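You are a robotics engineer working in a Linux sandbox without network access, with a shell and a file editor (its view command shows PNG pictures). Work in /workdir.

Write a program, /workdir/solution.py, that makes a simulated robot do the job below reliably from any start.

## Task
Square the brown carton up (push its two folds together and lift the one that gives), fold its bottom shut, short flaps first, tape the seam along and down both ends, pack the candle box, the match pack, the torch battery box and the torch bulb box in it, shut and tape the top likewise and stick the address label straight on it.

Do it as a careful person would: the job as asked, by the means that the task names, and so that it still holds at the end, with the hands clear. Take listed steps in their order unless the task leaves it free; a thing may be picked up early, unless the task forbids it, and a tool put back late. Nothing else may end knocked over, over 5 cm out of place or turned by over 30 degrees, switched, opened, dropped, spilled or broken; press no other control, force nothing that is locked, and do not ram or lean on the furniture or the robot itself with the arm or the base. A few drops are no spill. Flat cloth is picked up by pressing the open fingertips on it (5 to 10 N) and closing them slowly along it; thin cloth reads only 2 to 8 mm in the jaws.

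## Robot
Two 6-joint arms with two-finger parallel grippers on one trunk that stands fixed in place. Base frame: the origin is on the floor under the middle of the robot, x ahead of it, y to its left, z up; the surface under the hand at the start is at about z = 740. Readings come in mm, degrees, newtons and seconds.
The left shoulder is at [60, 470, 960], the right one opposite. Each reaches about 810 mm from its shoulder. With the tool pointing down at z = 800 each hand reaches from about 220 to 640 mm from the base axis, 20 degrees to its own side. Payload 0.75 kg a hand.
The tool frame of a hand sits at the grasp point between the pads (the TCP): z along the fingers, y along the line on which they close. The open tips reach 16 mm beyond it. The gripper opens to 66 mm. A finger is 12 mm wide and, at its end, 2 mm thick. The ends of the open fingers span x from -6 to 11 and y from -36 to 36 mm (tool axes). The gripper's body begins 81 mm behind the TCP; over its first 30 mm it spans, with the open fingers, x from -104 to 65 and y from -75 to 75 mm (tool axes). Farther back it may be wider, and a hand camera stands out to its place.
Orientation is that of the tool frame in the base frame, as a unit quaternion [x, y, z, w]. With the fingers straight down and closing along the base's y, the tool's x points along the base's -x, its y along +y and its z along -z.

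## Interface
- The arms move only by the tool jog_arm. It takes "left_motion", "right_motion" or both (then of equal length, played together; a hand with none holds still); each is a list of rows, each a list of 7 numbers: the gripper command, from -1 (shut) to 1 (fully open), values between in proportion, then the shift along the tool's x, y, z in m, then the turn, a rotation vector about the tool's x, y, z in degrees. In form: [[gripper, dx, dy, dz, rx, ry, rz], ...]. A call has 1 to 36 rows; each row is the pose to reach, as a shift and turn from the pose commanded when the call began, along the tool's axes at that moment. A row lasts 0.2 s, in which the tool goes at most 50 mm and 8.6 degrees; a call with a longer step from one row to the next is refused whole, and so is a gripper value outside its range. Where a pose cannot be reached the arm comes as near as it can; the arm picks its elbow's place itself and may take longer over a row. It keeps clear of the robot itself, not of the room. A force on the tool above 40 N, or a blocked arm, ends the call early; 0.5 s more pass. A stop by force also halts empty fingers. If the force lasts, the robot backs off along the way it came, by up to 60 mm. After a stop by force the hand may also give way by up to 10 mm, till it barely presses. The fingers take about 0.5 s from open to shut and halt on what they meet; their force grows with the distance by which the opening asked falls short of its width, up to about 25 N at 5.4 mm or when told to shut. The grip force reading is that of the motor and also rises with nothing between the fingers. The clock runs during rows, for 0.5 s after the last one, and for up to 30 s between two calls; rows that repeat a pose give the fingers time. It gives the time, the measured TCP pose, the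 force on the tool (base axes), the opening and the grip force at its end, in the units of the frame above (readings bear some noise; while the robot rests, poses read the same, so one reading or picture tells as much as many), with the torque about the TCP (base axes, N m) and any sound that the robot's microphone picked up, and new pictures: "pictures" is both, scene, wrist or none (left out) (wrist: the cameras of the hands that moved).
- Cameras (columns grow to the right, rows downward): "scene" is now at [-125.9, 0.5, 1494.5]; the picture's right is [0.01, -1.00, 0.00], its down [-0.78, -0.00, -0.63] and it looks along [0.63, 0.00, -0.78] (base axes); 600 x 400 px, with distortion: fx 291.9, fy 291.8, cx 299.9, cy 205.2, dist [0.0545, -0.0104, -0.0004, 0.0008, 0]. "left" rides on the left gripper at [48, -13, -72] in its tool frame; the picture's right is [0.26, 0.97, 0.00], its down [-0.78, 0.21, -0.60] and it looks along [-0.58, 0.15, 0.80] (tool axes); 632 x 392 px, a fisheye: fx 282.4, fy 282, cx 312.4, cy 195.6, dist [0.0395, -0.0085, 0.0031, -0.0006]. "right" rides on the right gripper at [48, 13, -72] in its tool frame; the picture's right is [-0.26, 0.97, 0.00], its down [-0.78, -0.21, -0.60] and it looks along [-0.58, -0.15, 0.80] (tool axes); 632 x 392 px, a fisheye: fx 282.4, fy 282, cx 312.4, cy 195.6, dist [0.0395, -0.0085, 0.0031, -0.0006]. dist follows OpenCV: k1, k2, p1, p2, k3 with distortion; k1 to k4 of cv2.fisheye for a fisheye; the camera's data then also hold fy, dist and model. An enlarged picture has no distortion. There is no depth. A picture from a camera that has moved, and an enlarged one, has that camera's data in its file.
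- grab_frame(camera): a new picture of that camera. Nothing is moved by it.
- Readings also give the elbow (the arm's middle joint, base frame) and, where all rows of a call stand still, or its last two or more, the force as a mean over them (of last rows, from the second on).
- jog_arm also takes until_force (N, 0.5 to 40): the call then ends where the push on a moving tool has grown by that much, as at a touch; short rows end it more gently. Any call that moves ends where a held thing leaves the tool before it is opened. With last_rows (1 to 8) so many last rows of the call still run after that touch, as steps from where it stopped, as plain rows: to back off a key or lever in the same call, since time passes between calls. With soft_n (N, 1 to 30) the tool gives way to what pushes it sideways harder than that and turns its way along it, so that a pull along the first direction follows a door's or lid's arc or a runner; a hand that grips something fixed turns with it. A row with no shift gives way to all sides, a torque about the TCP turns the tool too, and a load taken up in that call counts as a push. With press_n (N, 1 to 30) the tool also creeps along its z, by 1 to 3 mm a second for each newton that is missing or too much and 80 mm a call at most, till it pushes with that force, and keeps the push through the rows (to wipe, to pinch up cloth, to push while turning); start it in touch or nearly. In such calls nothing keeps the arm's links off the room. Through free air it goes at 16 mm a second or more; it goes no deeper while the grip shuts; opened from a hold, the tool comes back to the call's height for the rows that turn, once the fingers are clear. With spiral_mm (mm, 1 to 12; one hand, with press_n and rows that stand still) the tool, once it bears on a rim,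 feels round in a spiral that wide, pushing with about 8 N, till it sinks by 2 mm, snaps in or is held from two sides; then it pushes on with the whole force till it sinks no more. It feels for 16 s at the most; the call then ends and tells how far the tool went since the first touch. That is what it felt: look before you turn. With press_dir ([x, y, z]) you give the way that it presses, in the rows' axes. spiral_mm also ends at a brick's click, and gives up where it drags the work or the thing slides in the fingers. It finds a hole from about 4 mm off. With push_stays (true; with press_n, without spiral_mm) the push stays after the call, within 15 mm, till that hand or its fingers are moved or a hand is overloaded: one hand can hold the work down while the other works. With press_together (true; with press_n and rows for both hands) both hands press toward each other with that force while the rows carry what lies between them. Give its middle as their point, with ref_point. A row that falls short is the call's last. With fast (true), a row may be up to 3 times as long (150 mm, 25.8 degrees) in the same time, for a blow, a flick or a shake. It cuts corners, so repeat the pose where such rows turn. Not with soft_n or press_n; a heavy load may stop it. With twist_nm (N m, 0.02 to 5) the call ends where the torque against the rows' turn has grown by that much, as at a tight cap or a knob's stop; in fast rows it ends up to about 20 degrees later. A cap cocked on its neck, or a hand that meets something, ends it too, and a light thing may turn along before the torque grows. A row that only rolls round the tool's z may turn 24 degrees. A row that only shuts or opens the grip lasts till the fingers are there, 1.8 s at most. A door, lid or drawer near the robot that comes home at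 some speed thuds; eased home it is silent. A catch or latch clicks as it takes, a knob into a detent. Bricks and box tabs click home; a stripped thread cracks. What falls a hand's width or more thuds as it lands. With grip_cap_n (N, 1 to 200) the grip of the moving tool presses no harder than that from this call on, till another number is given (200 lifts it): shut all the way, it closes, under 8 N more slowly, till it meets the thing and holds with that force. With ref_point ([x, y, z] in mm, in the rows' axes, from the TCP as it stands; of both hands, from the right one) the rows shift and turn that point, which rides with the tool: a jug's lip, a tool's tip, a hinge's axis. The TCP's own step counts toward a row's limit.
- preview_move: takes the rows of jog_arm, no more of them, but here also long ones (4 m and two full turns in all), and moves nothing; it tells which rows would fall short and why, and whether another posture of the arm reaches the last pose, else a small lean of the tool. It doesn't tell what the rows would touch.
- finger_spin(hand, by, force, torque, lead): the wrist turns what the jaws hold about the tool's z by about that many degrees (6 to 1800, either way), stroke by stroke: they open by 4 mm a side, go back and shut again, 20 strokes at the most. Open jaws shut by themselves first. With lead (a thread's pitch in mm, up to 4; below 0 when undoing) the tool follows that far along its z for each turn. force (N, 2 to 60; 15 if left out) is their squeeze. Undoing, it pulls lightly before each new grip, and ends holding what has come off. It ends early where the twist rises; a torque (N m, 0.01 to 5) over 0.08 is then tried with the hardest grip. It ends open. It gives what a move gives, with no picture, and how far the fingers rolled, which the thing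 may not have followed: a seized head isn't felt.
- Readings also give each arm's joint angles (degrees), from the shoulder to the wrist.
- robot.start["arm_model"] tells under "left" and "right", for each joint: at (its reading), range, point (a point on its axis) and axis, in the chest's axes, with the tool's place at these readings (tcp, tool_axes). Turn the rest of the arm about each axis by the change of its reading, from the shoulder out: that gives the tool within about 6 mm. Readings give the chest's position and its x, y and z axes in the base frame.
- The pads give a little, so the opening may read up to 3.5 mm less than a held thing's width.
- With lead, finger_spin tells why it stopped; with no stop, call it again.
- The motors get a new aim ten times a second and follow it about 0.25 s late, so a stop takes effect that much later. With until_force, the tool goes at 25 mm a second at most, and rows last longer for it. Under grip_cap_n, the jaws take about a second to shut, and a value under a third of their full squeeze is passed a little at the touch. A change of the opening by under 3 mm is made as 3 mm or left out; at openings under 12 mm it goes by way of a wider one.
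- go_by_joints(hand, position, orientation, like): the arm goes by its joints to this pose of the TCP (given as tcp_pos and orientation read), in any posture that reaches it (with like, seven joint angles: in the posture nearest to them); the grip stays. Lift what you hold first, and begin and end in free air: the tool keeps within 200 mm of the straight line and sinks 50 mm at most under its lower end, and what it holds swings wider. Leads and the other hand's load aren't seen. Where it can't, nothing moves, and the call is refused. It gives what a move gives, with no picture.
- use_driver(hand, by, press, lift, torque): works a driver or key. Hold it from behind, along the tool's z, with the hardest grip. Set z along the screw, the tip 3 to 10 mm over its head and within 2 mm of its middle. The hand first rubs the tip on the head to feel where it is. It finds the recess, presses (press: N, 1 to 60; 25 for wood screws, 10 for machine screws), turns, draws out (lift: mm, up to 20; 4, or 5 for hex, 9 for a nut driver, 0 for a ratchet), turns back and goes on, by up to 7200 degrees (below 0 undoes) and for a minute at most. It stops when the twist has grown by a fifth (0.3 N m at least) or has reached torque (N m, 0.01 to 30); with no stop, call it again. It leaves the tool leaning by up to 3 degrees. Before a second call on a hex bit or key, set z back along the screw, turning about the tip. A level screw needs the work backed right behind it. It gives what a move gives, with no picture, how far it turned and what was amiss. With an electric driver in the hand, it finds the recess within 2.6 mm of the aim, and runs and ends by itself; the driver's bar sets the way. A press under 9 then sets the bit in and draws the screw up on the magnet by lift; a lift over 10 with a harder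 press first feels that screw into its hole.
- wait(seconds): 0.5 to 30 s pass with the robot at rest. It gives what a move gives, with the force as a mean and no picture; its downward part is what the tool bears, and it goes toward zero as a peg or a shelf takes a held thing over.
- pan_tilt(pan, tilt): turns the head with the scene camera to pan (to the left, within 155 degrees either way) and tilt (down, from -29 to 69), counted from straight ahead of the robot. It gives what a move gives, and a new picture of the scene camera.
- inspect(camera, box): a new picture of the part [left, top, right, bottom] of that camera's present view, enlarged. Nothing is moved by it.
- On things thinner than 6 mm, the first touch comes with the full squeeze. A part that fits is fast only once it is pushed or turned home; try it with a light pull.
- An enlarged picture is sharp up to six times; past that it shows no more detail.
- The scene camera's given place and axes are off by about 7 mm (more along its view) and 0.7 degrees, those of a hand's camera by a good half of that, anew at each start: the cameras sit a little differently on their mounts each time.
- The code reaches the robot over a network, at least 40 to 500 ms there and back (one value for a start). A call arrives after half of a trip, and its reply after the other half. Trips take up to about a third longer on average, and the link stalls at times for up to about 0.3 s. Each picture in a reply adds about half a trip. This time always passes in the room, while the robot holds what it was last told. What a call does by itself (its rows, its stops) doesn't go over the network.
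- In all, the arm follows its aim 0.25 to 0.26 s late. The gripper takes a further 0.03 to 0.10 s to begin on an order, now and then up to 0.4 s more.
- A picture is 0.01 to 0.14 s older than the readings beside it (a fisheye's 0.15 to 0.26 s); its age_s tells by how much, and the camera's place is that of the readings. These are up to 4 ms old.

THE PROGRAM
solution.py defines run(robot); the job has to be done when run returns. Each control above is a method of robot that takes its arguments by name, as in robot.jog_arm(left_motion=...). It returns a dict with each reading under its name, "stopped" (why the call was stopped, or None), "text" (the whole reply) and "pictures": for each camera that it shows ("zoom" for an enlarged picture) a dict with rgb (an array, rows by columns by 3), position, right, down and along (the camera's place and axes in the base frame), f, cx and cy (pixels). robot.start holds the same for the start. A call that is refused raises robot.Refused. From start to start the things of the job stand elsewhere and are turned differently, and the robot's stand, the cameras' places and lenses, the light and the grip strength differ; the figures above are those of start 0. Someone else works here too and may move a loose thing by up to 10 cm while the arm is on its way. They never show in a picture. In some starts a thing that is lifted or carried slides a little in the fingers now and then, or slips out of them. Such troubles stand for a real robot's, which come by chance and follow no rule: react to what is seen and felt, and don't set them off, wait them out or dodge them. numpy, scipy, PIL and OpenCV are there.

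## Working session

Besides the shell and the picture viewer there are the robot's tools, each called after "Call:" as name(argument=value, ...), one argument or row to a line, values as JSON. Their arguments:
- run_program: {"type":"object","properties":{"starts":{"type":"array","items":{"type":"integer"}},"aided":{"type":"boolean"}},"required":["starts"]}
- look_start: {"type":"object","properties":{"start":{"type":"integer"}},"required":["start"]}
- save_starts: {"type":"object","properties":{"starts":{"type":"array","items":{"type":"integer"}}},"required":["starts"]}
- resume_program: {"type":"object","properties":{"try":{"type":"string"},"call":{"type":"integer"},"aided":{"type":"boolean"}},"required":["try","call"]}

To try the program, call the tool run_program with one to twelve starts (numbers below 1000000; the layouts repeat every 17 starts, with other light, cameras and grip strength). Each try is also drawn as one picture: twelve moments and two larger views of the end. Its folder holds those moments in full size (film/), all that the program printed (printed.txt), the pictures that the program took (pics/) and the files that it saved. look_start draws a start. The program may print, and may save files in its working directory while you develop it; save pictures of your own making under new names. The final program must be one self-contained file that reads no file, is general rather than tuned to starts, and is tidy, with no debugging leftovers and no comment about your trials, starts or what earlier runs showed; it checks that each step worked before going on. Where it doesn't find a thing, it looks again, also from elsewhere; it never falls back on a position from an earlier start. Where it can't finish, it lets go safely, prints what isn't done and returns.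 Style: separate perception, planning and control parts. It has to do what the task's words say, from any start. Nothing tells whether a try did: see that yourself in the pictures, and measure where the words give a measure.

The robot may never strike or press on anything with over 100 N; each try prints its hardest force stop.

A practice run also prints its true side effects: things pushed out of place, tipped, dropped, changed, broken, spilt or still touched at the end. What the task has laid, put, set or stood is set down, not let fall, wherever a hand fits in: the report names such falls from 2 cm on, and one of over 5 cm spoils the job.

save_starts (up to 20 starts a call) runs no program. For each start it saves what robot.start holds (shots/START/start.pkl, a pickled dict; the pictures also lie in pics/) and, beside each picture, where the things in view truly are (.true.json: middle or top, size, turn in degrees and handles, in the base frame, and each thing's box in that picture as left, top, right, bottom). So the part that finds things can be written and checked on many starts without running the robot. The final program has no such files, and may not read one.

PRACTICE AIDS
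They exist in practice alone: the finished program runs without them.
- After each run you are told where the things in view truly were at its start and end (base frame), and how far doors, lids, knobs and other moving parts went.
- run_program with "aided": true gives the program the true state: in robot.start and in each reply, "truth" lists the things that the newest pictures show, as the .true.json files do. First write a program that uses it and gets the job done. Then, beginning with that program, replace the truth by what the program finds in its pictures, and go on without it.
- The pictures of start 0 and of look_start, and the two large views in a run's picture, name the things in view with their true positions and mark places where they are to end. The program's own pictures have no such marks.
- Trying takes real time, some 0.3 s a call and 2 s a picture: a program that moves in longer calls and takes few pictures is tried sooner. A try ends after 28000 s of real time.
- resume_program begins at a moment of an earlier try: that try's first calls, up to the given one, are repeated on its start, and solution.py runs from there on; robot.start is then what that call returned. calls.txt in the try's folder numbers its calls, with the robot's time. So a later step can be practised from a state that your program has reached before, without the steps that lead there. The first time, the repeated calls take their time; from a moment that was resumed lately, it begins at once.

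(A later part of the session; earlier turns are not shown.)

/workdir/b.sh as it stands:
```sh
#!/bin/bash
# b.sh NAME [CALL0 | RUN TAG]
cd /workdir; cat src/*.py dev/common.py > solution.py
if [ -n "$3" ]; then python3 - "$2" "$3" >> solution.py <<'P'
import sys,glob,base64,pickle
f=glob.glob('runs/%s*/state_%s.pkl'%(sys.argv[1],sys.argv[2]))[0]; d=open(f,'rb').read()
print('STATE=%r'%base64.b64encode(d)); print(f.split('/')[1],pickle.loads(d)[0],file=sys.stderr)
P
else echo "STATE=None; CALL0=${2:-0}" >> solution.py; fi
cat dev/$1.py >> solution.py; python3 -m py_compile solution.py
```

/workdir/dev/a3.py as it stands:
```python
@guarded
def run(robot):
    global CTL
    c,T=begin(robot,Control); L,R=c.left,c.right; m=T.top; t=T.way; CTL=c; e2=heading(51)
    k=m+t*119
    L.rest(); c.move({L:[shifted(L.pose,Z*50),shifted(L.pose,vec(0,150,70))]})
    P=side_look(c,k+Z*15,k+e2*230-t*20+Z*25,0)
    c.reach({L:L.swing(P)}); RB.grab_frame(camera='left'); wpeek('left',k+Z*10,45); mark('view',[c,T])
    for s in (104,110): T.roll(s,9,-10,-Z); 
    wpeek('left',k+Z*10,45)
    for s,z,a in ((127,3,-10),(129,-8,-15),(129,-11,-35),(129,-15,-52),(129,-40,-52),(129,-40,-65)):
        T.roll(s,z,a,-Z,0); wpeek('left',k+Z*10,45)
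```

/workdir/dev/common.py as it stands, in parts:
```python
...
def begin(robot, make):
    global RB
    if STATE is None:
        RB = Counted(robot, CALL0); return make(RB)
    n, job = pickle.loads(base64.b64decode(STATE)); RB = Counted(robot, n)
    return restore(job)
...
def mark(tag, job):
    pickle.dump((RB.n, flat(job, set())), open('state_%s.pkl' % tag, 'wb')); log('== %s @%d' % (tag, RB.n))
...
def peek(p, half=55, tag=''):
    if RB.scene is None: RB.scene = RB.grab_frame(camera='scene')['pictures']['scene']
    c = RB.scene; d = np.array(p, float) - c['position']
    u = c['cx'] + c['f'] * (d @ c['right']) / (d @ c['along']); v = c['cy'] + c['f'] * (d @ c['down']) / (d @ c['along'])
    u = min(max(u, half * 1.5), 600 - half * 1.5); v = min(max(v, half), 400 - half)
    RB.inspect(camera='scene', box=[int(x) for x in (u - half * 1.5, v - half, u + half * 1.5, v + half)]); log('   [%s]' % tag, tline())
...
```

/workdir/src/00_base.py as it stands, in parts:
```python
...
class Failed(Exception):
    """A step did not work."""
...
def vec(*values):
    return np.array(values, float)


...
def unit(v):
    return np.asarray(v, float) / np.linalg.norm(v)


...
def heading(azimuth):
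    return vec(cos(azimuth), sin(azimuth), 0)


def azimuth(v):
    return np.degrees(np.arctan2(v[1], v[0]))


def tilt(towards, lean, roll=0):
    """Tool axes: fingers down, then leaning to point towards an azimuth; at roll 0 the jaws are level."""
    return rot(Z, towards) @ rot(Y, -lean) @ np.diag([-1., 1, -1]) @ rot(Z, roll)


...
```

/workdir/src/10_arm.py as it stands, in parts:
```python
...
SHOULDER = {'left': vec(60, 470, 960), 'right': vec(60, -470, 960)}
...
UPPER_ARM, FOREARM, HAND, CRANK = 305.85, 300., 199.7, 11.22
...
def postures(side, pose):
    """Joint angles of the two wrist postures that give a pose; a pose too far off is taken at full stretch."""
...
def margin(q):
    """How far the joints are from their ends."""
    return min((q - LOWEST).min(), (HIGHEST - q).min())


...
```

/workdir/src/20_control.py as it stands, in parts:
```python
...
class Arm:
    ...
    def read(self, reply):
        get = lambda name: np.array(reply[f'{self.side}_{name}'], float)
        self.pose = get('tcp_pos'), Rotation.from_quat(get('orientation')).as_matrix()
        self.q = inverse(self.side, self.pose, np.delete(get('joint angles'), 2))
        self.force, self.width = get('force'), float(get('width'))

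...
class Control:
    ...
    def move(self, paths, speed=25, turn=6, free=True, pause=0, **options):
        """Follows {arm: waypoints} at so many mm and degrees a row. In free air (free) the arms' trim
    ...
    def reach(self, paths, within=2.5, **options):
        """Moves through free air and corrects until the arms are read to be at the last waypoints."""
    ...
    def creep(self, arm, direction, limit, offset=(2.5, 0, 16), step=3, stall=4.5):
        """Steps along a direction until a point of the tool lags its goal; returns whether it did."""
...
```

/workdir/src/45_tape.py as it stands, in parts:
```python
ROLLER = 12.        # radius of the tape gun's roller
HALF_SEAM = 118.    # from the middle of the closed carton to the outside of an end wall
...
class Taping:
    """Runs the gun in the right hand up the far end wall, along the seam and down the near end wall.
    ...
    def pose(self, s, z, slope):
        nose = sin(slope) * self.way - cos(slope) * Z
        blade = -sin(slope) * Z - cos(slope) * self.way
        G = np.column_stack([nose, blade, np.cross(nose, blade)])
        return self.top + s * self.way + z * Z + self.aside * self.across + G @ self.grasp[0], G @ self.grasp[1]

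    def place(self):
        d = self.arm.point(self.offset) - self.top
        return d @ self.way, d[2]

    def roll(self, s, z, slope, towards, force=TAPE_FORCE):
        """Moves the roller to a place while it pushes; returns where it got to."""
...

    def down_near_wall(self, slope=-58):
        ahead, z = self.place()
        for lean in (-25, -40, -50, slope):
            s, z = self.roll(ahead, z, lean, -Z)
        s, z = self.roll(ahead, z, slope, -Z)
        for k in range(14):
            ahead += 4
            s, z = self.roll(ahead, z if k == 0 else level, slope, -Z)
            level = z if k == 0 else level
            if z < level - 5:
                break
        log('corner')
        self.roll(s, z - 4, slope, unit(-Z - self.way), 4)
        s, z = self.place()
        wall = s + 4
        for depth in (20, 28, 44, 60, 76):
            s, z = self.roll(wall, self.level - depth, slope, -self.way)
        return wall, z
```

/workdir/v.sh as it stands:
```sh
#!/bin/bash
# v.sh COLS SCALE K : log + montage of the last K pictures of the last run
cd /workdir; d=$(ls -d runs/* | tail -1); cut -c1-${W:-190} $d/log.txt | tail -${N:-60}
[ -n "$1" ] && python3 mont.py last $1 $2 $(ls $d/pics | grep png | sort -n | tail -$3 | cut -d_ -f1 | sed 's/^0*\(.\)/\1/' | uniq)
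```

Call:
resume_program(
  try="057_start7",
  call=306,
  aided=true,
)

```text
start 7: the program ran to its end; ended at 581 s after 2 calls; force stops 0; side effects: gp gun is still touched; picture: runs/062_start7/film.png
truly, at the start (base frame, mm): brown carton middle [330.0, -265.0, 742.0], turned -90.0 degrees; candle box middle [289.0, 45.0, 758.0], turned -2.0 degrees; brown carton inside top [285.0, -265.0, 823.0], turned -90.0 degrees; match pack middle [525.0, -58.0, 755.0], turned 92.0 degrees; torch battery box middle [397.0, 58.0, 755.0], turned -83.0 degrees; torch bulb box middle [463.0, 220.0, 757.0], turned -5.0 degrees; address label middle [541.0, 89.0, 815.0], turned -95.0 degrees; brown carton left wall middle [330.0, -230.0, 748.0], turned to 2.0 degrees (shut 90.0, open 0.0); brown carton left top flap middle [417.0, -231.0, 748.0], turned to 0.0 degrees (shut 90.0, open 0.0); brown carton left bottom flap middle [243.0, -230.0, 748.0], turned to 0.0 degrees (shut 90.0, open 0.0); brown carton front top flap middle [421.0, -266.0, 742.0], turned to 0.0 degrees (shut 90.0, open 0.0); brown carton front bottom flap middle [238.0, -265.0, 742.0], turned to 0.0 degrees (shut 90.0, open 0.0); label feeder middle [566.0, 87.0, 777.0], turned -95.0 degrees; brown carton back wall middle [328.0, -425.0, 751.0], turned to 178.0 degrees (shut 90.0, open 0.0); brown carton back top flap middle [420.0, -426.0, 751.0], turned to 0.0 degrees (shut 90.0, open 0.0); brown carton back bottom flap middle [237.0, -425.0, 751.0], turned to 0.0 degrees (shut 90.0, open 0.0)
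truly, at the end (base frame, mm): brown carton middle [306.0, -310.0, 871.0], turned -39.0 degrees; candle box middle [287.0, 50.0, 758.0], turned -1.0 degrees; brown carton inside top [357.0, -247.0, 916.0], turned -39.0 degrees; match pack middle [525.0, -58.0, 755.0], turned 92.0 degrees; torch battery box middle [397.0, 58.0, 755.0], turned -83.0 degrees; torch bulb box middle [463.0, 220.0, 757.0], turned -5.0 degrees; address label middle [541.0, 89.0, 815.0], turned -95.0 degrees; red tape gun middle [300.0, -204.0, 1082.0], turned -42.0 degrees; brown carton back wall middle [404.0, -179.0, 871.0], turned to 87.8 degrees (shut 90.0, open 0.0); brown carton left bottom flap middle [297.0, -195.0, 918.0], turned to 90.0 degrees (shut 90.0, open 0.0); brown carton back bottom flap middle [378.0, -211.0, 922.0], turned to 90.3 degrees (shut 90.0, open 0.0); brown carton left wall middle [264.0, -171.0, 871.0], turned to 92.2 degrees (shut 90.0, open 0.0); brown carton back top flap middle [404.0, -179.0, 780.0], turned to 0.0 degrees (shut 90.0, open 0.0); brown carton left top flap middle [265.0, -171.0, 784.0], turned to 0.7 degrees (shut 90.0, open 0.0); brown carton front bottom flap middle [332.0, -279.0, 922.0], turned to 90.3 degrees (shut 90.0, open 0.0); brown carton right bottom flap middle [413.0, -294.0, 918.0], turned to 90.0 degrees (shut 90.0, open 0.0)
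truly, parts that move: brown carton left wall turns from 90 (shut) to 0 (open) degrees: 2 at the start, 2 to 92.2 on the way, 92.2 at the end; brown carton left top flap turns from 90 (shut) to 0 (open) degrees: 0 at the start, 0 to 0.7 on the way, 0.7 at the end; brown carton left bottom flap turns from 90 (shut) to 0 (open) degrees: 0 at the start, 0 to 90 on the way, 90 at the end; brown carton front top flap turns from 90 (shut) to 0 (open) degrees: 0 at the start, 0 to 0 on the way, 0 at the end; brown carton front bottom flap turns from 90 (shut) to 0 (open) degrees: 0 at the start, 0 to 90.3 on the way, 90.3 at the end; brown carton back wall turns from 90 (shut) to 0 (open) degrees: 178 at the start, 87.8 to 178 on the way, 87.8 at the end; brown carton back top flap turns from 90 (shut) to 0 (open) degrees: 0 at the start, 0 to 0.1 on the way, 0 at the end; brown carton back bottom flap turns from 90 (shut) to 0 (open) degrees: 0 at the start, 0 to 90.3 on the way, 90.3 at the end
```

```bash
cd /workdir; N=14 W=130 ./v.sh 3 0.7 9
```

```text
Traceback (most recent call last):
  File "solution.py", line 471, in run
    try: f(robot)
         ~^^^^^^^
  File "solution.py", line 492, in run
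    c.reach({L:L.swing(P)}); RB.grab_frame(camera='left'); wpeek('left',k+Z*10,45); mark('view',[c,T])
    ~~~~~~~^^^^^^^^^^^^^^^^
  File "solution.py", line 284, in reach
    raise Failed(f'an arm stayed {miss:.0f} mm off its place ({cut})')
<run_path>.Failed: an arm stayed 49 mm off its place (None)

runs/062_start7 (420, 277) 1
```

View /workdir/m.png

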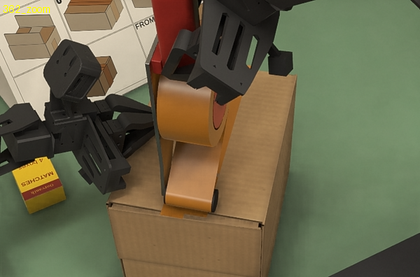

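```bash
cd /workdir; cat > k.py <<'E'
import glob
for f in sorted(glob.glob('/workdir/src/*.py')): exec(open(f).read())
np.set_printoptions(precision=1, suppress=True, linewidth=200)
def ok(side,pose,flip=False):
    q=postures(side,pose)[flip]; d=np.linalg.norm(pose[0]-HAND*pose[1][:,2]-SHOULDER[side])
    return round(min(margin(q),(598-d))), q.round().astype(int)
E
python3 - <<'P'
exec(open('k.py').read())
def side_look(c, target, at, az):
    d = unit(target - at); lean = 90 + np.degrees(np.arcsin(d[2])) - 17
    R = tilt(azimuth(d) + az, lean); return at - R @ vec(48, -13, -72), R
m=vec(357,-247,924); t=heading(141); e2=heading(51); k=m+t*119
for d in (180,230):
  for a in (0,-20,20):
    for az in (0,20,35):
        print(d,a,az,ok('left',side_look(0,k+Z*15,k+e2*d+t*a+Z*25,az)))
P
```

```text
180 0 0 (10, array([ 48,  57,  39,  71,  80, -93]))
180 0 20 (23, array([ 48,  47,  60,  76,  57, -97]))
180 0 35 (28, array([ 50,  42,  69,  83,  41, -99]))
180 -20 0 (-21, array([ 47,  72,  11,  70,  91, -83]))
180 -20 20 (15, array([ 48,  55,  43,  72,  66, -90]))
180 -20 35 (22, array([ 49,  48,  57,  76,  49, -93]))
180 20 0 (22, array([  48,   48,   58,   74,   71, -100]))
180 20 20 (30, array([  49,   40,   72,   82,   50, -102]))
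180 20 35 (34, array([  51,   36,   79,   91,   34, -106]))
230 0 0 (15, array([ 43,  55,  43,  71,  84, -97]))
230 0 20 (25, array([  43,   45,   62,   77,   62, -100]))
230 0 35 (30, array([  44,   40,   72,   84,   46, -103]))
230 -20 0 (-13, array([ 43,  72,  11,  71,  94, -84]))
230 -20 20 (17, array([ 43,  53,  48,  73,  69, -95]))
230 -20 35 (24, array([ 44,  46,  61,  78,  52, -97]))
230 20 0 (23, array([  43,   47,   59,   73,   77, -103]))
230 20 20 (31, array([  43,   39,   74,   81,   56, -105]))
230 20 35 (35, array([  45,   35,   82,   91,   41, -109]))
```

```bash
cd /workdir; sed -i 's/k+e2\*230-t\*20+Z\*25,0)/k+e2*215-t*15+Z*25,18)/' dev/a3.py; ./b.sh a3 057 held
```

```text
057_start7 306
```

Call:
resume_program(
  try="057_start7",
  call=306,
  aided=true,
)

```text
start 7: the program ran to its end; ended at 611 s after 22 calls; force stops 0; side effects: gp gun is still touched; picture: runs/063_start7/film.png
truly, at the start (base frame, mm): brown carton middle [330.0, -265.0, 742.0], turned -90.0 degrees; candle box middle [289.0, 45.0, 758.0], turned -2.0 degrees; brown carton inside top [285.0, -265.0, 823.0], turned -90.0 degrees; match pack middle [525.0, -58.0, 755.0], turned 92.0 degrees; torch battery box middle [397.0, 58.0, 755.0], turned -83.0 degrees; torch bulb box middle [463.0, 220.0, 757.0], turned -5.0 degrees; address label middle [541.0, 89.0, 815.0], turned -95.0 degrees; brown carton left wall middle [330.0, -230.0, 748.0], turned to 2.0 degrees (shut 90.0, open 0.0); brown carton left top flap middle [417.0, -231.0, 748.0], turned to 0.0 degrees (shut 90.0, open 0.0); brown carton left bottom flap middle [243.0, -230.0, 748.0], turned to 0.0 degrees (shut 90.0, open 0.0); brown carton front top flap middle [421.0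, -266.0, 742.0], turned to 0.0 degrees (shut 90.0, open 0.0); brown carton front bottom flap middle [238.0, -265.0, 742.0], turned to 0.0 degrees (shut 90.0, open 0.0); label feeder middle [566.0, 87.0, 777.0], turned -95.0 degrees; brown carton back wall middle [328.0, -425.0, 751.0], turned to 178.0 degrees (shut 90.0, open 0.0); brown carton back top flap middle [420.0, -426.0, 751.0], turned to 0.0 degrees (shut 90.0, open 0.0); brown carton back bottom flap middle [237.0, -425.0, 751.0], turned to 0.0 degrees (shut 90.0, open 0.0)
truly, at the end (base frame, mm): brown carton middle [306.0, -310.0, 871.0], turned -39.0 degrees; candle box middle [287.0, 50.0, 758.0], turned -1.0 degrees; brown carton inside top [358.0, -247.0, 916.0], turned -39.0 degrees; match pack middle [525.0, -58.0, 755.0], turned 92.0 degrees; torch battery box middle [397.0, 58.0, 755.0], turned -83.0 degrees; torch bulb box middle [463.0, 220.0, 757.0], turned -5.0 degrees; address label middle [541.0, 89.0, 815.0], turned -95.0 degrees; red tape gun middle [173.0, -94.0, 989.0], turned -39.0 degrees; brown carton back bottom flap middle [379.0, -211.0, 922.0], turned to 90.3 degrees (shut 90.0, open 0.0); brown carton back wall middle [405.0, -179.0, 871.0], turned to 87.8 degrees (shut 90.0, open 0.0); brown carton left bottom flap middle [297.0, -196.0, 918.0], turned to 90.0 degrees (shut 90.0, open 0.0); brown carton left wall middle [265.0, -171.0, 871.0], turned to 92.2 degrees (shut 90.0, open 0.0); brown carton front bottom flap middle [332.0, -279.0, 922.0], turned to 90.3 degrees (shut 90.0, open 0.0); brown carton back top flap middle [405.0, -180.0, 780.0], turned to 0.2 degrees (shut 90.0, open 0.0); brown carton left top flap middle [265.0, -171.0, 784.0], turned to 0.7 degrees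 (shut 90.0, open 0.0); brown carton right wall middle [446.0, -319.0, 871.0], turned to 92.2 degrees (shut 90.0, open 0.0)
truly, parts that move: brown carton left wall turns from 90 (shut) to 0 (open) degrees: 2 at the start, 2 to 92.2 on the way, 92.2 at the end; brown carton left top flap turns from 90 (shut) to 0 (open) degrees: 0 at the start, 0 to 0.7 on the way, 0.7 at the end; brown carton left bottom flap turns from 90 (shut) to 0 (open) degrees: 0 at the start, 0 to 90 on the way, 90 at the end; brown carton front top flap turns from 90 (shut) to 0 (open) degrees: 0 at the start, 0 to 0 on the way, 0 at the end; brown carton front bottom flap turns from 90 (shut) to 0 (open) degrees: 0 at the start, 0 to 90.3 on the way, 90.3 at the end; brown carton back wall turns from 90 (shut) to 0 (open) degrees: 178 at the start, 87.8 to 178 on the way, 87.8 at the end; brown carton back top flap turns from 90 (shut) to 0 (open) degrees: 0 at the start, 0 to 0.2 on the way, 0.2 at the end; brown carton back bottom flap turns from 90 (shut) to 0 (open) degrees: 0 at the start, 0 to 90.3 on the way, 90.3 at the end
```

```bash
cd /workdir; N=14 W=130 ./v.sh 3 0.7 9; python3 -c "
from PIL import Image
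Image.open('m.png').rotate(180).save('m.png')"
```

```text
== view @313
   roll 104 9 -10 -> 113.3 8.6 y -0.8 (-1,-6,0) w 22.1
   roll 110 9 -10 -> 122.6 8.3 y -0.7 (0,-6,0) w 22.1
   roll 127 3 -10 -> 133.0 -2.2 y -1.7 (0,0,0) w 22.1
   roll 129 -8 -15 -> 137.8 -12.5 y 0.5 (2,0,-1) w 22.1
   roll 129 -11 -35 -> 135.3 -19.2 y -4.4 (0,-9,-7) w 22.1
   roll 129 -15 -52 -> 135.3 -24.9 y -0.4 (2,-8,-6) w 22.1
   roll 129 -40 -52 -> 135.4 -49.8 y 0.7 (-1,0,0) w 22.1
   roll 129 -40 -65 -> 133.0 -50.4 y -0.8 (2,-8,-3) w 22.1
runs/063_start7 (1326, 1326) 9
```

View /workdir/m.png

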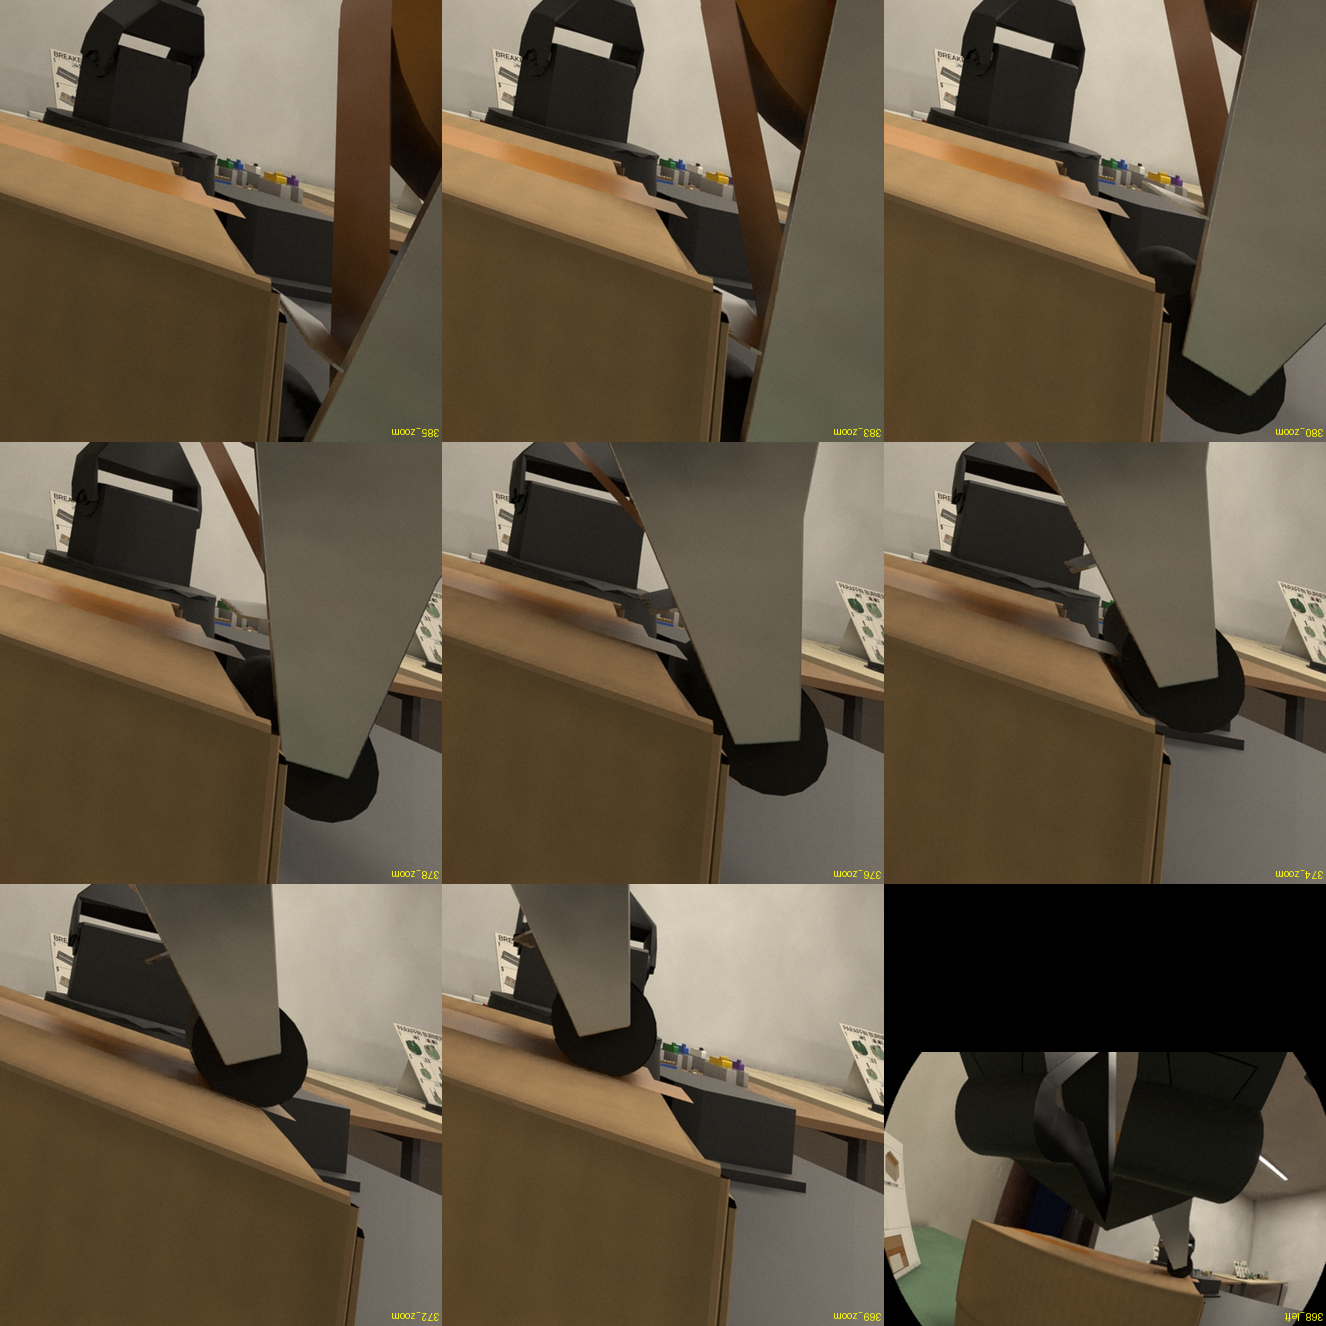

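```bash
cd /workdir
python3 - <<'P'
exec(open('k.py').read())
class C: right=None
for m in (vec(357,-247,924),vec(340,-160,924),vec(380,-200,924),vec(380,-200,849),vec(340,-160,849)):
  for az in (125,140,155):
    T=Taping(C,m,heading(az),(vec(-180,32,-3),tilt(0,48,180)))
    print(m,az,[ok('right',T.pose(*a))[0] for a in ((-150,-62,40),(-150,-62,55),(-130,10,40),(0,10,0),(135,20,-60),(135,20,-75),(135,-65,-60),(135,-65,-70),(135,-65,-80),(135,-65,-90))], ok('right',T.pose(135,-65,-75))[1], T.pose(135,-65,-75)[0].round())
P
```

```text
[ 357. -247.  924.] 125 [47, 34, 43, 66, 28, 22, 34, 28, 20, 11] [ 97  46  74 -70 100  44] [187.   1. 936.]
[ 357. -247.  924.] 140 [32, 16, 31, 69, 37, 30, 42, 36, 31, 24] [107  32 101 -72  92  56] [129. -51. 936.]
[ 357. -247.  924.] 155 [-11, -48, -13, 64, 43, 35, 48, 42, 36, 30] [119  20 124 -75  87  66] [  86. -117.  936.]
[ 340. -160.  924.] 125 [55, 42, 53, 73, 3, -14, 18, 2, -14, -27] [ 98  74  19 -77 109  17] [170.  88. 936.]
[ 340. -160.  924.] 140 [39, 25, 42, 74, 34, 27, 37, 29, 20, 11] [106  46  74 -74  96  43] [112.  36. 936.]
[ 340. -160.  924.] 155 [8, -27, 4, 72, 44, 36, 49, 42, 34, 25] [115  31 104 -77  87  55] [ 69. -30. 936.]
[ 380. -200.  924.] 125 [46, 33, 48, 74, 28, 21, 29, 20, 10, 1] [ 94  55  56 -74 101  34] [210.  48. 936.]
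[ 380. -200.  924.] 140 [29, 12, 35, 76, 39, 32, 44, 37, 28, 19] [103  38  90 -75  91  49] [152.  -4. 936.]
[ 380. -200.  924.] 155 [-31, -67, -32, 67, 48, 39, 53, 45, 39, 31] [112  24 117 -80  84  61] [109. -70. 936.]
[ 380. -200.  849.] 125 [39, 25, 49, 61, 30, 16, 22, 12, 1, -12] [ 94  64  54 -72  99  41] [210.  48. 861.]
[ 380. -200.  849.] 140 [24, 6, 33, 64, 44, 33, 37, 27, 18, 8] [103  48  89 -75  89  58] [152.  -4. 861.]
[ 380. -200.  849.] 155 [-19, -64, -12, 68, 52, 42, 49, 39, 28, 18] [112  37 116 -81  82  72] [109. -70. 861.]
[ 340. -160.  849.] 125 [47, 33, 57, 60, 19, -7, 13, -1, -20, -40] [ 98  84  11 -76 108  20] [170.  88. 861.]
[ 340. -160.  849.] 140 [33, 18, 41, 62, 38, 25, 30, 20, 10, 0] [106  55  73 -73  93  50] [112.  36. 861.]
[ 340. -160.  849.] 155 [14, -23, 23, 66, 48, 39, 43, 33, 23, 13] [115  42 103 -78  85  65] [ 69. -30. 861.]
```

```bash
cd /workdir; python3 - <<'P'
s=open('src/45_tape.py').read()
i=s.index("    def down_near_wall")
s=s[:i]+"""    def down_near_wall(self, slope=-70):
        s, z = self.place()
        self.aside = 0.
        clear = HALF_SEAM + ROLLER + 18
        self.control.move({self.arm: [self.pose(s + 8, z + 18, -10), self.pose(clear - 10, z + 22, -45),
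                                      self.pose(clear + 5, z + 10, slope)]}, speed=10, turn=4)
        self.control.reach({self.arm: [self.pose(clear + 5, z - 20, slope)]}, speed=8)
        if not self.control.creep(self.arm, -self.way, 45, self.offset):
            raise Failed('the roller did not meet the near wall')
        wall = self.place()[0]
        for depth in (20, 24, 40, 56, 72):
            s, z = self.roll(wall, self.level - depth, slope, -self.way)
            if s < wall - 20:
                raise Failed('the carton gave way to the roller')
        return wall, z
"""
open('src/45_tape.py','w').write(s)
P
cat > dev/a2.py <<'E'
@guarded
def run(robot):
    c,T=begin(robot,Control); L,R=c.left,c.right; m=T.top; t=T.way
    T.roll(102,9,-10,-Z)
    s,z=T.down_near_wall(); mark('down',[c,T])
    T.aside=0
    c.move({R:[T.pose(s+30,z,-70),T.pose(s+30,40,-70),T.pose(s-10,60,-70)]},speed=10); peek(m+t*100,40)
    c.move({R:[T.pose(60,60,-40)]},speed=10); peek(m+t*100,40)
E
./b.sh a2 057 held
```

```text
057_start7 306
```

Call:
resume_program(
  try="057_start7",
  call=306,
  aided=true,
)

```text
start 7: the program ran to its end; ended at 615 s after 24 calls; force stops 0; side effects: gp carton back bottom is still touched; gp gun is still touched; picture: runs/064_start7/film.png
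truly, at the start (base frame, mm): brown carton middle [330.0, -265.0, 742.0], turned -90.0 degrees; candle box middle [289.0, 45.0, 758.0], turned -2.0 degrees; brown carton inside top [285.0, -265.0, 823.0], turned -90.0 degrees; match pack middle [525.0, -58.0, 755.0], turned 92.0 degrees; torch battery box middle [397.0, 58.0, 755.0], turned -83.0 degrees; torch bulb box middle [463.0, 220.0, 757.0], turned -5.0 degrees; address label middle [541.0, 89.0, 815.0], turned -95.0 degrees; brown carton left wall middle [330.0, -230.0, 748.0], turned to 2.0 degrees (shut 90.0, open 0.0); brown carton left top flap middle [417.0, -231.0, 748.0], turned to 0.0 degrees (shut 90.0, open 0.0); brown carton left bottom flap middle [243.0, -230.0, 748.0], turned to 0.0 degrees (shut 90.0, open 0.0); brown carton front top flap middle [421.0, -266.0, 742.0], turned to 0.0 degrees (shut 90.0, open 0.0); brown carton front bottom flap middle [238.0, -265.0, 742.0], turned to 0.0 degrees (shut 90.0, open 0.0); label feeder middle [566.0, 87.0, 777.0], turned -95.0 degrees; brown carton back wall middle [328.0, -425.0, 751.0], turned to 178.0 degrees (shut 90.0, open 0.0); brown carton back top flap middle [420.0, -426.0, 751.0], turned to 0.0 degrees (shut 90.0, open 0.0); brown carton back bottom flap middle [237.0, -425.0, 751.0], turned to 0.0 degrees (shut 90.0, open 0.0)
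truly, at the end (base frame, mm): brown carton middle [306.0, -310.0, 871.0], turned -39.0 degrees; candle box middle [287.0, 50.0, 758.0], turned -1.0 degrees; brown carton inside top [357.0, -247.0, 916.0], turned -39.0 degrees; match pack middle [525.0, -58.0, 755.0], turned 92.0 degrees; torch battery box middle [397.0, 58.0, 755.0], turned -83.0 degrees; torch bulb box middle [463.0, 220.0, 757.0], turned -5.0 degrees; address label middle [541.0, 89.0, 815.0], turned -95.0 degrees; brown carton back bottom flap middle [378.0, -211.0, 922.0], turned to 90.3 degrees (shut 90.0, open 0.0); red tape gun middle [269.0, -178.0, 1125.0], turned -36.0 degrees; brown carton back wall middle [404.0, -179.0, 871.0], turned to 87.8 degrees (shut 90.0, open 0.0); brown carton left bottom flap middle [297.0, -196.0, 918.0], turned to 90.0 degrees (shut 90.0, open 0.0); brown carton right bottom flap middle [413.0, -294.0, 918.0], turned to 90.0 degrees (shut 90.0, open 0.0); brown carton front bottom flap middle [332.0, -279.0, 922.0], turned to 90.2 degrees (shut 90.0, open 0.0); brown carton left wall middle [264.0, -171.0, 871.0], turned to 92.2 degrees (shut 90.0, open 0.0); brown carton right wall middle [446.0, -318.0, 871.0], turned to 92.2 degrees (shut 90.0, open 0.0); brown carton back top flap middle [404.0, -179.0, 780.0], turned to -0.1 degrees (shut 90.0, open 0.0)
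truly, parts that move: brown carton left wall turns from 90 (shut) to 0 (open) degrees: 2 at the start, 2 to 92.2 on the way, 92.2 at the end; brown carton left top flap turns from 90 (shut) to 0 (open) degrees: 0 at the start, 0 to 0 on the way, 0 at the end; brown carton left bottom flap turns from 90 (shut) to 0 (open) degrees: 0 at the start, 0 to 90 on the way, 90 at the end; brown carton front top flap turns from 90 (shut) to 0 (open) degrees: 0 at the start, 0 to 0 on the way, 0 at the end; brown carton front bottom flap turns from 90 (shut) to 0 (open) degrees: 0 at the start, 0 to 90.3 on the way, 90.2 at the end; brown carton back wall turns from 90 (shut) to 0 (open) degrees: 178 at the start, 87.8 to 178 on the way, 87.8 at the end; brown carton back top flap turns from 90 (shut) to 0 (open) degrees: 0 at the start, -0.1 to 0.1 on the way, -0.1 at the end; brown carton back bottom flap turns from 90 (shut) to 0 (open) degrees: 0 at the start, 0 to 90.3 on the way, 90.3 at the end
```

```bash
cd /workdir; N=14 W=130 ./v.sh 2 0.7 2
```

```text
   roll 102 9 -10 -> 109.5 8.6 y -1.5 (0,-4,3) w 22.1
   roll 127 -11 -70 -> 123.2 -12.3 y -3.2 (0,-6,-4) w 22.5
   roll 127 -15 -70 -> 123.4 -15.7 y -2.8 (-3,-6,-2) w 22.5
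   roll 127 -31 -70 -> 121.1 -32.2 y -0.5 (-4,3,0) w 22.8
   roll 127 -47 -70 -> 120.5 -46.7 y -1.0 (-4,4,0) w 22.8
   roll 127 -63 -70 -> 120.4 -62.5 y 0.4 (-4,4,-1) w 22.8
== down @325
   [] bbf=90; btf=0; bw=87; carton (306,-310,871) y-39 t90; fbf=90; lbf=90; lw=92; gun (175,-101,1080) y-37 t92; rbf=90; rw=92
   [] bbf=90; btf=0; bw=87; carton (306,-310,871) y-39 t90; fbf=90; lbf=90; lw=92; gun (270,-178,1125) y-36 t92; rbf=90; rw=92
runs/064_start7 (840, 277) 2
```

View /workdir/m.png

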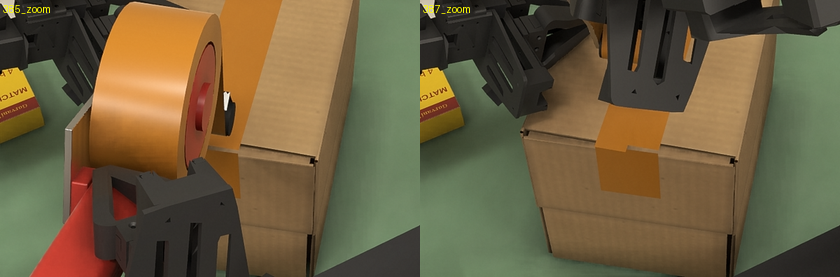

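```bash
cd /workdir
python3 - <<'P'
exec(open('k.py').read())
class C: right=None
for x in (345,375,410):
 for y in (-45,-85,-125,-165):
  o=[]
  for az in (135,145,155,165):
    w=[]
    for z in (924,849):
        T=Taping(C,vec(x,y,z),heading(az),(vec(-180,32,-3),tilt(0,48,180)))
        w.append((min(ok('right',T.pose(*a))[0] for a in ((-160,-62,38),(-175,0,38))), min(ok('right',T.pose(*a))[0] for a in ((153,20,-68),(150,-55,-68)))))
    o.append(tuple(int(v) for v in np.min(w,0)))
  print(x,y,o)
import json,glob
for s in range(17):
    T={}
    for f in glob.glob(f'shots/{s}/pics/*scene*.true.json'):
        d=json.load(open(f)); d=d if isinstance(d,list) else d.get('things',d)
        for t in d: T[t['name']]=t
    print(s,' '.join('%s(%d,%d,%d)'%(k,*T[n]['centre'][:2],T[n]['yaw']) if n in T else k+'?' for k,n in (('C','brown carton'),('c','candle box'),('m','match pack'),('t','torch battery box'),('b','torch bulb box'),('F','label feeder'),('G','red tape gun'))))
P
```

```text
345 -45 [(37, -75), (15, -12), (-45, 20), (-101, 31)]
345 -85 [(38, -37), (19, 14), (-38, 26), (-91, 36)]
345 -125 [(38, 1), (21, 21), (-33, 31), (-83, 40)]
345 -165 [(37, 17), (20, 27), (-30, 36), (-77, 43)]
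375 -45 [(32, -70), (-13, -5), (-73, 21), (-129, 33)]
375 -85 [(33, -32), (-9, 15), (-66, 28), (-119, 37)]
375 -125 [(33, 7), (-7, 23), (-61, 33), (-111, 41)]
375 -165 [(32, 18), (-8, 29), (-59, 37), (-106, 45)]
410 -45 [(17, -66), (-46, 2), (-105, 23), (-161, 34)]
410 -85 [(19, -27), (-42, 17), (-99, 29), (-152, 39)]
410 -125 [(18, 10), (-40, 24), (-94, 34), (-144, 43)]
410 -165 [(15, 19), (-41, 30), (-92, 39), (-139, 47)]
0 C(440,-270,-90) c(425,94,14) m(310,14,174) t(329,131,153) b(465,-98,85) F(561,50,-90) G?
1 C? c(346,26,-110) m(483,26,-123) t(378,230,-41) b(573,69,169) F? G?
2 C(360,-188,-84) c(331,35,-82) m(423,274,151) t(394,131,-91) b(554,-69,-68) F(596,170,-67) G?
3 C(440,-270,-90) c(497,-68,-76) m(437,113,179) t(341,155,71) b(322,-9,-62) F(561,50,-90) G?
4 C? c(343,-64,137) m(321,88,153) t(417,84,-140) b(571,-166,114) F(561,0,-90) G(454,-713,5)
5 C? c(348,-15,25) m(288,163,-177) t(387,97,178) b(458,-49,-45) F(531,91,-74) G?
6 C? c(404,-17,93) m(381,86,-55) t(506,161,106) b(572,-1,60) F? G?
7 C(330,-265,-90) c(289,45,-2) m(525,-58,92) t(397,58,-83) b(463,220,-5) F(566,87,-95) G?
8 C(386,-202,-76) c(552,-28,83) m(333,-21,-117) t(332,80,147) b(379,204,-61) F(542,101,-68) G?
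9 C(440,-270,-90) c(365,-85,-88) m(333,119,178) t(444,150,180) b(498,-119,83) F(561,50,-90) G?
10 C(394,-195,-96) c(416,52,-49) m(328,184,82) t(498,296,-171) b(551,32,94) F(584,158,-82) G?
11 C(311,-217,-70) c(426,0,-2) m(312,136,105) t(340,227,75) b(577,-56,115) F(466,160,-94) G(462,-585,13)
12 C(402,-144,-60) c(418,69,112) m(393,349,137) t(331,168,157) b(561,84,-10) F(530,226,-83) G?
13 C(390,-270,-90) c(315,-85,-88) m(348,0,2) t(366,112,-55) b(538,-49,79) F(511,50,-90) G?
14 C? c(500,-91,80) m(443,4,-116) t(432,182,-18) b(651,-103,76) F? G?
15 C(333,-149,-56) c(396,187,156) m(491,72,0) t(335,352,-5) b(324,43,48) F(542,230,-83) G?
16 C? c(490,55,-141) m(305,10,-9) t(511,178,-110) b(353,296,84) F? G?
```

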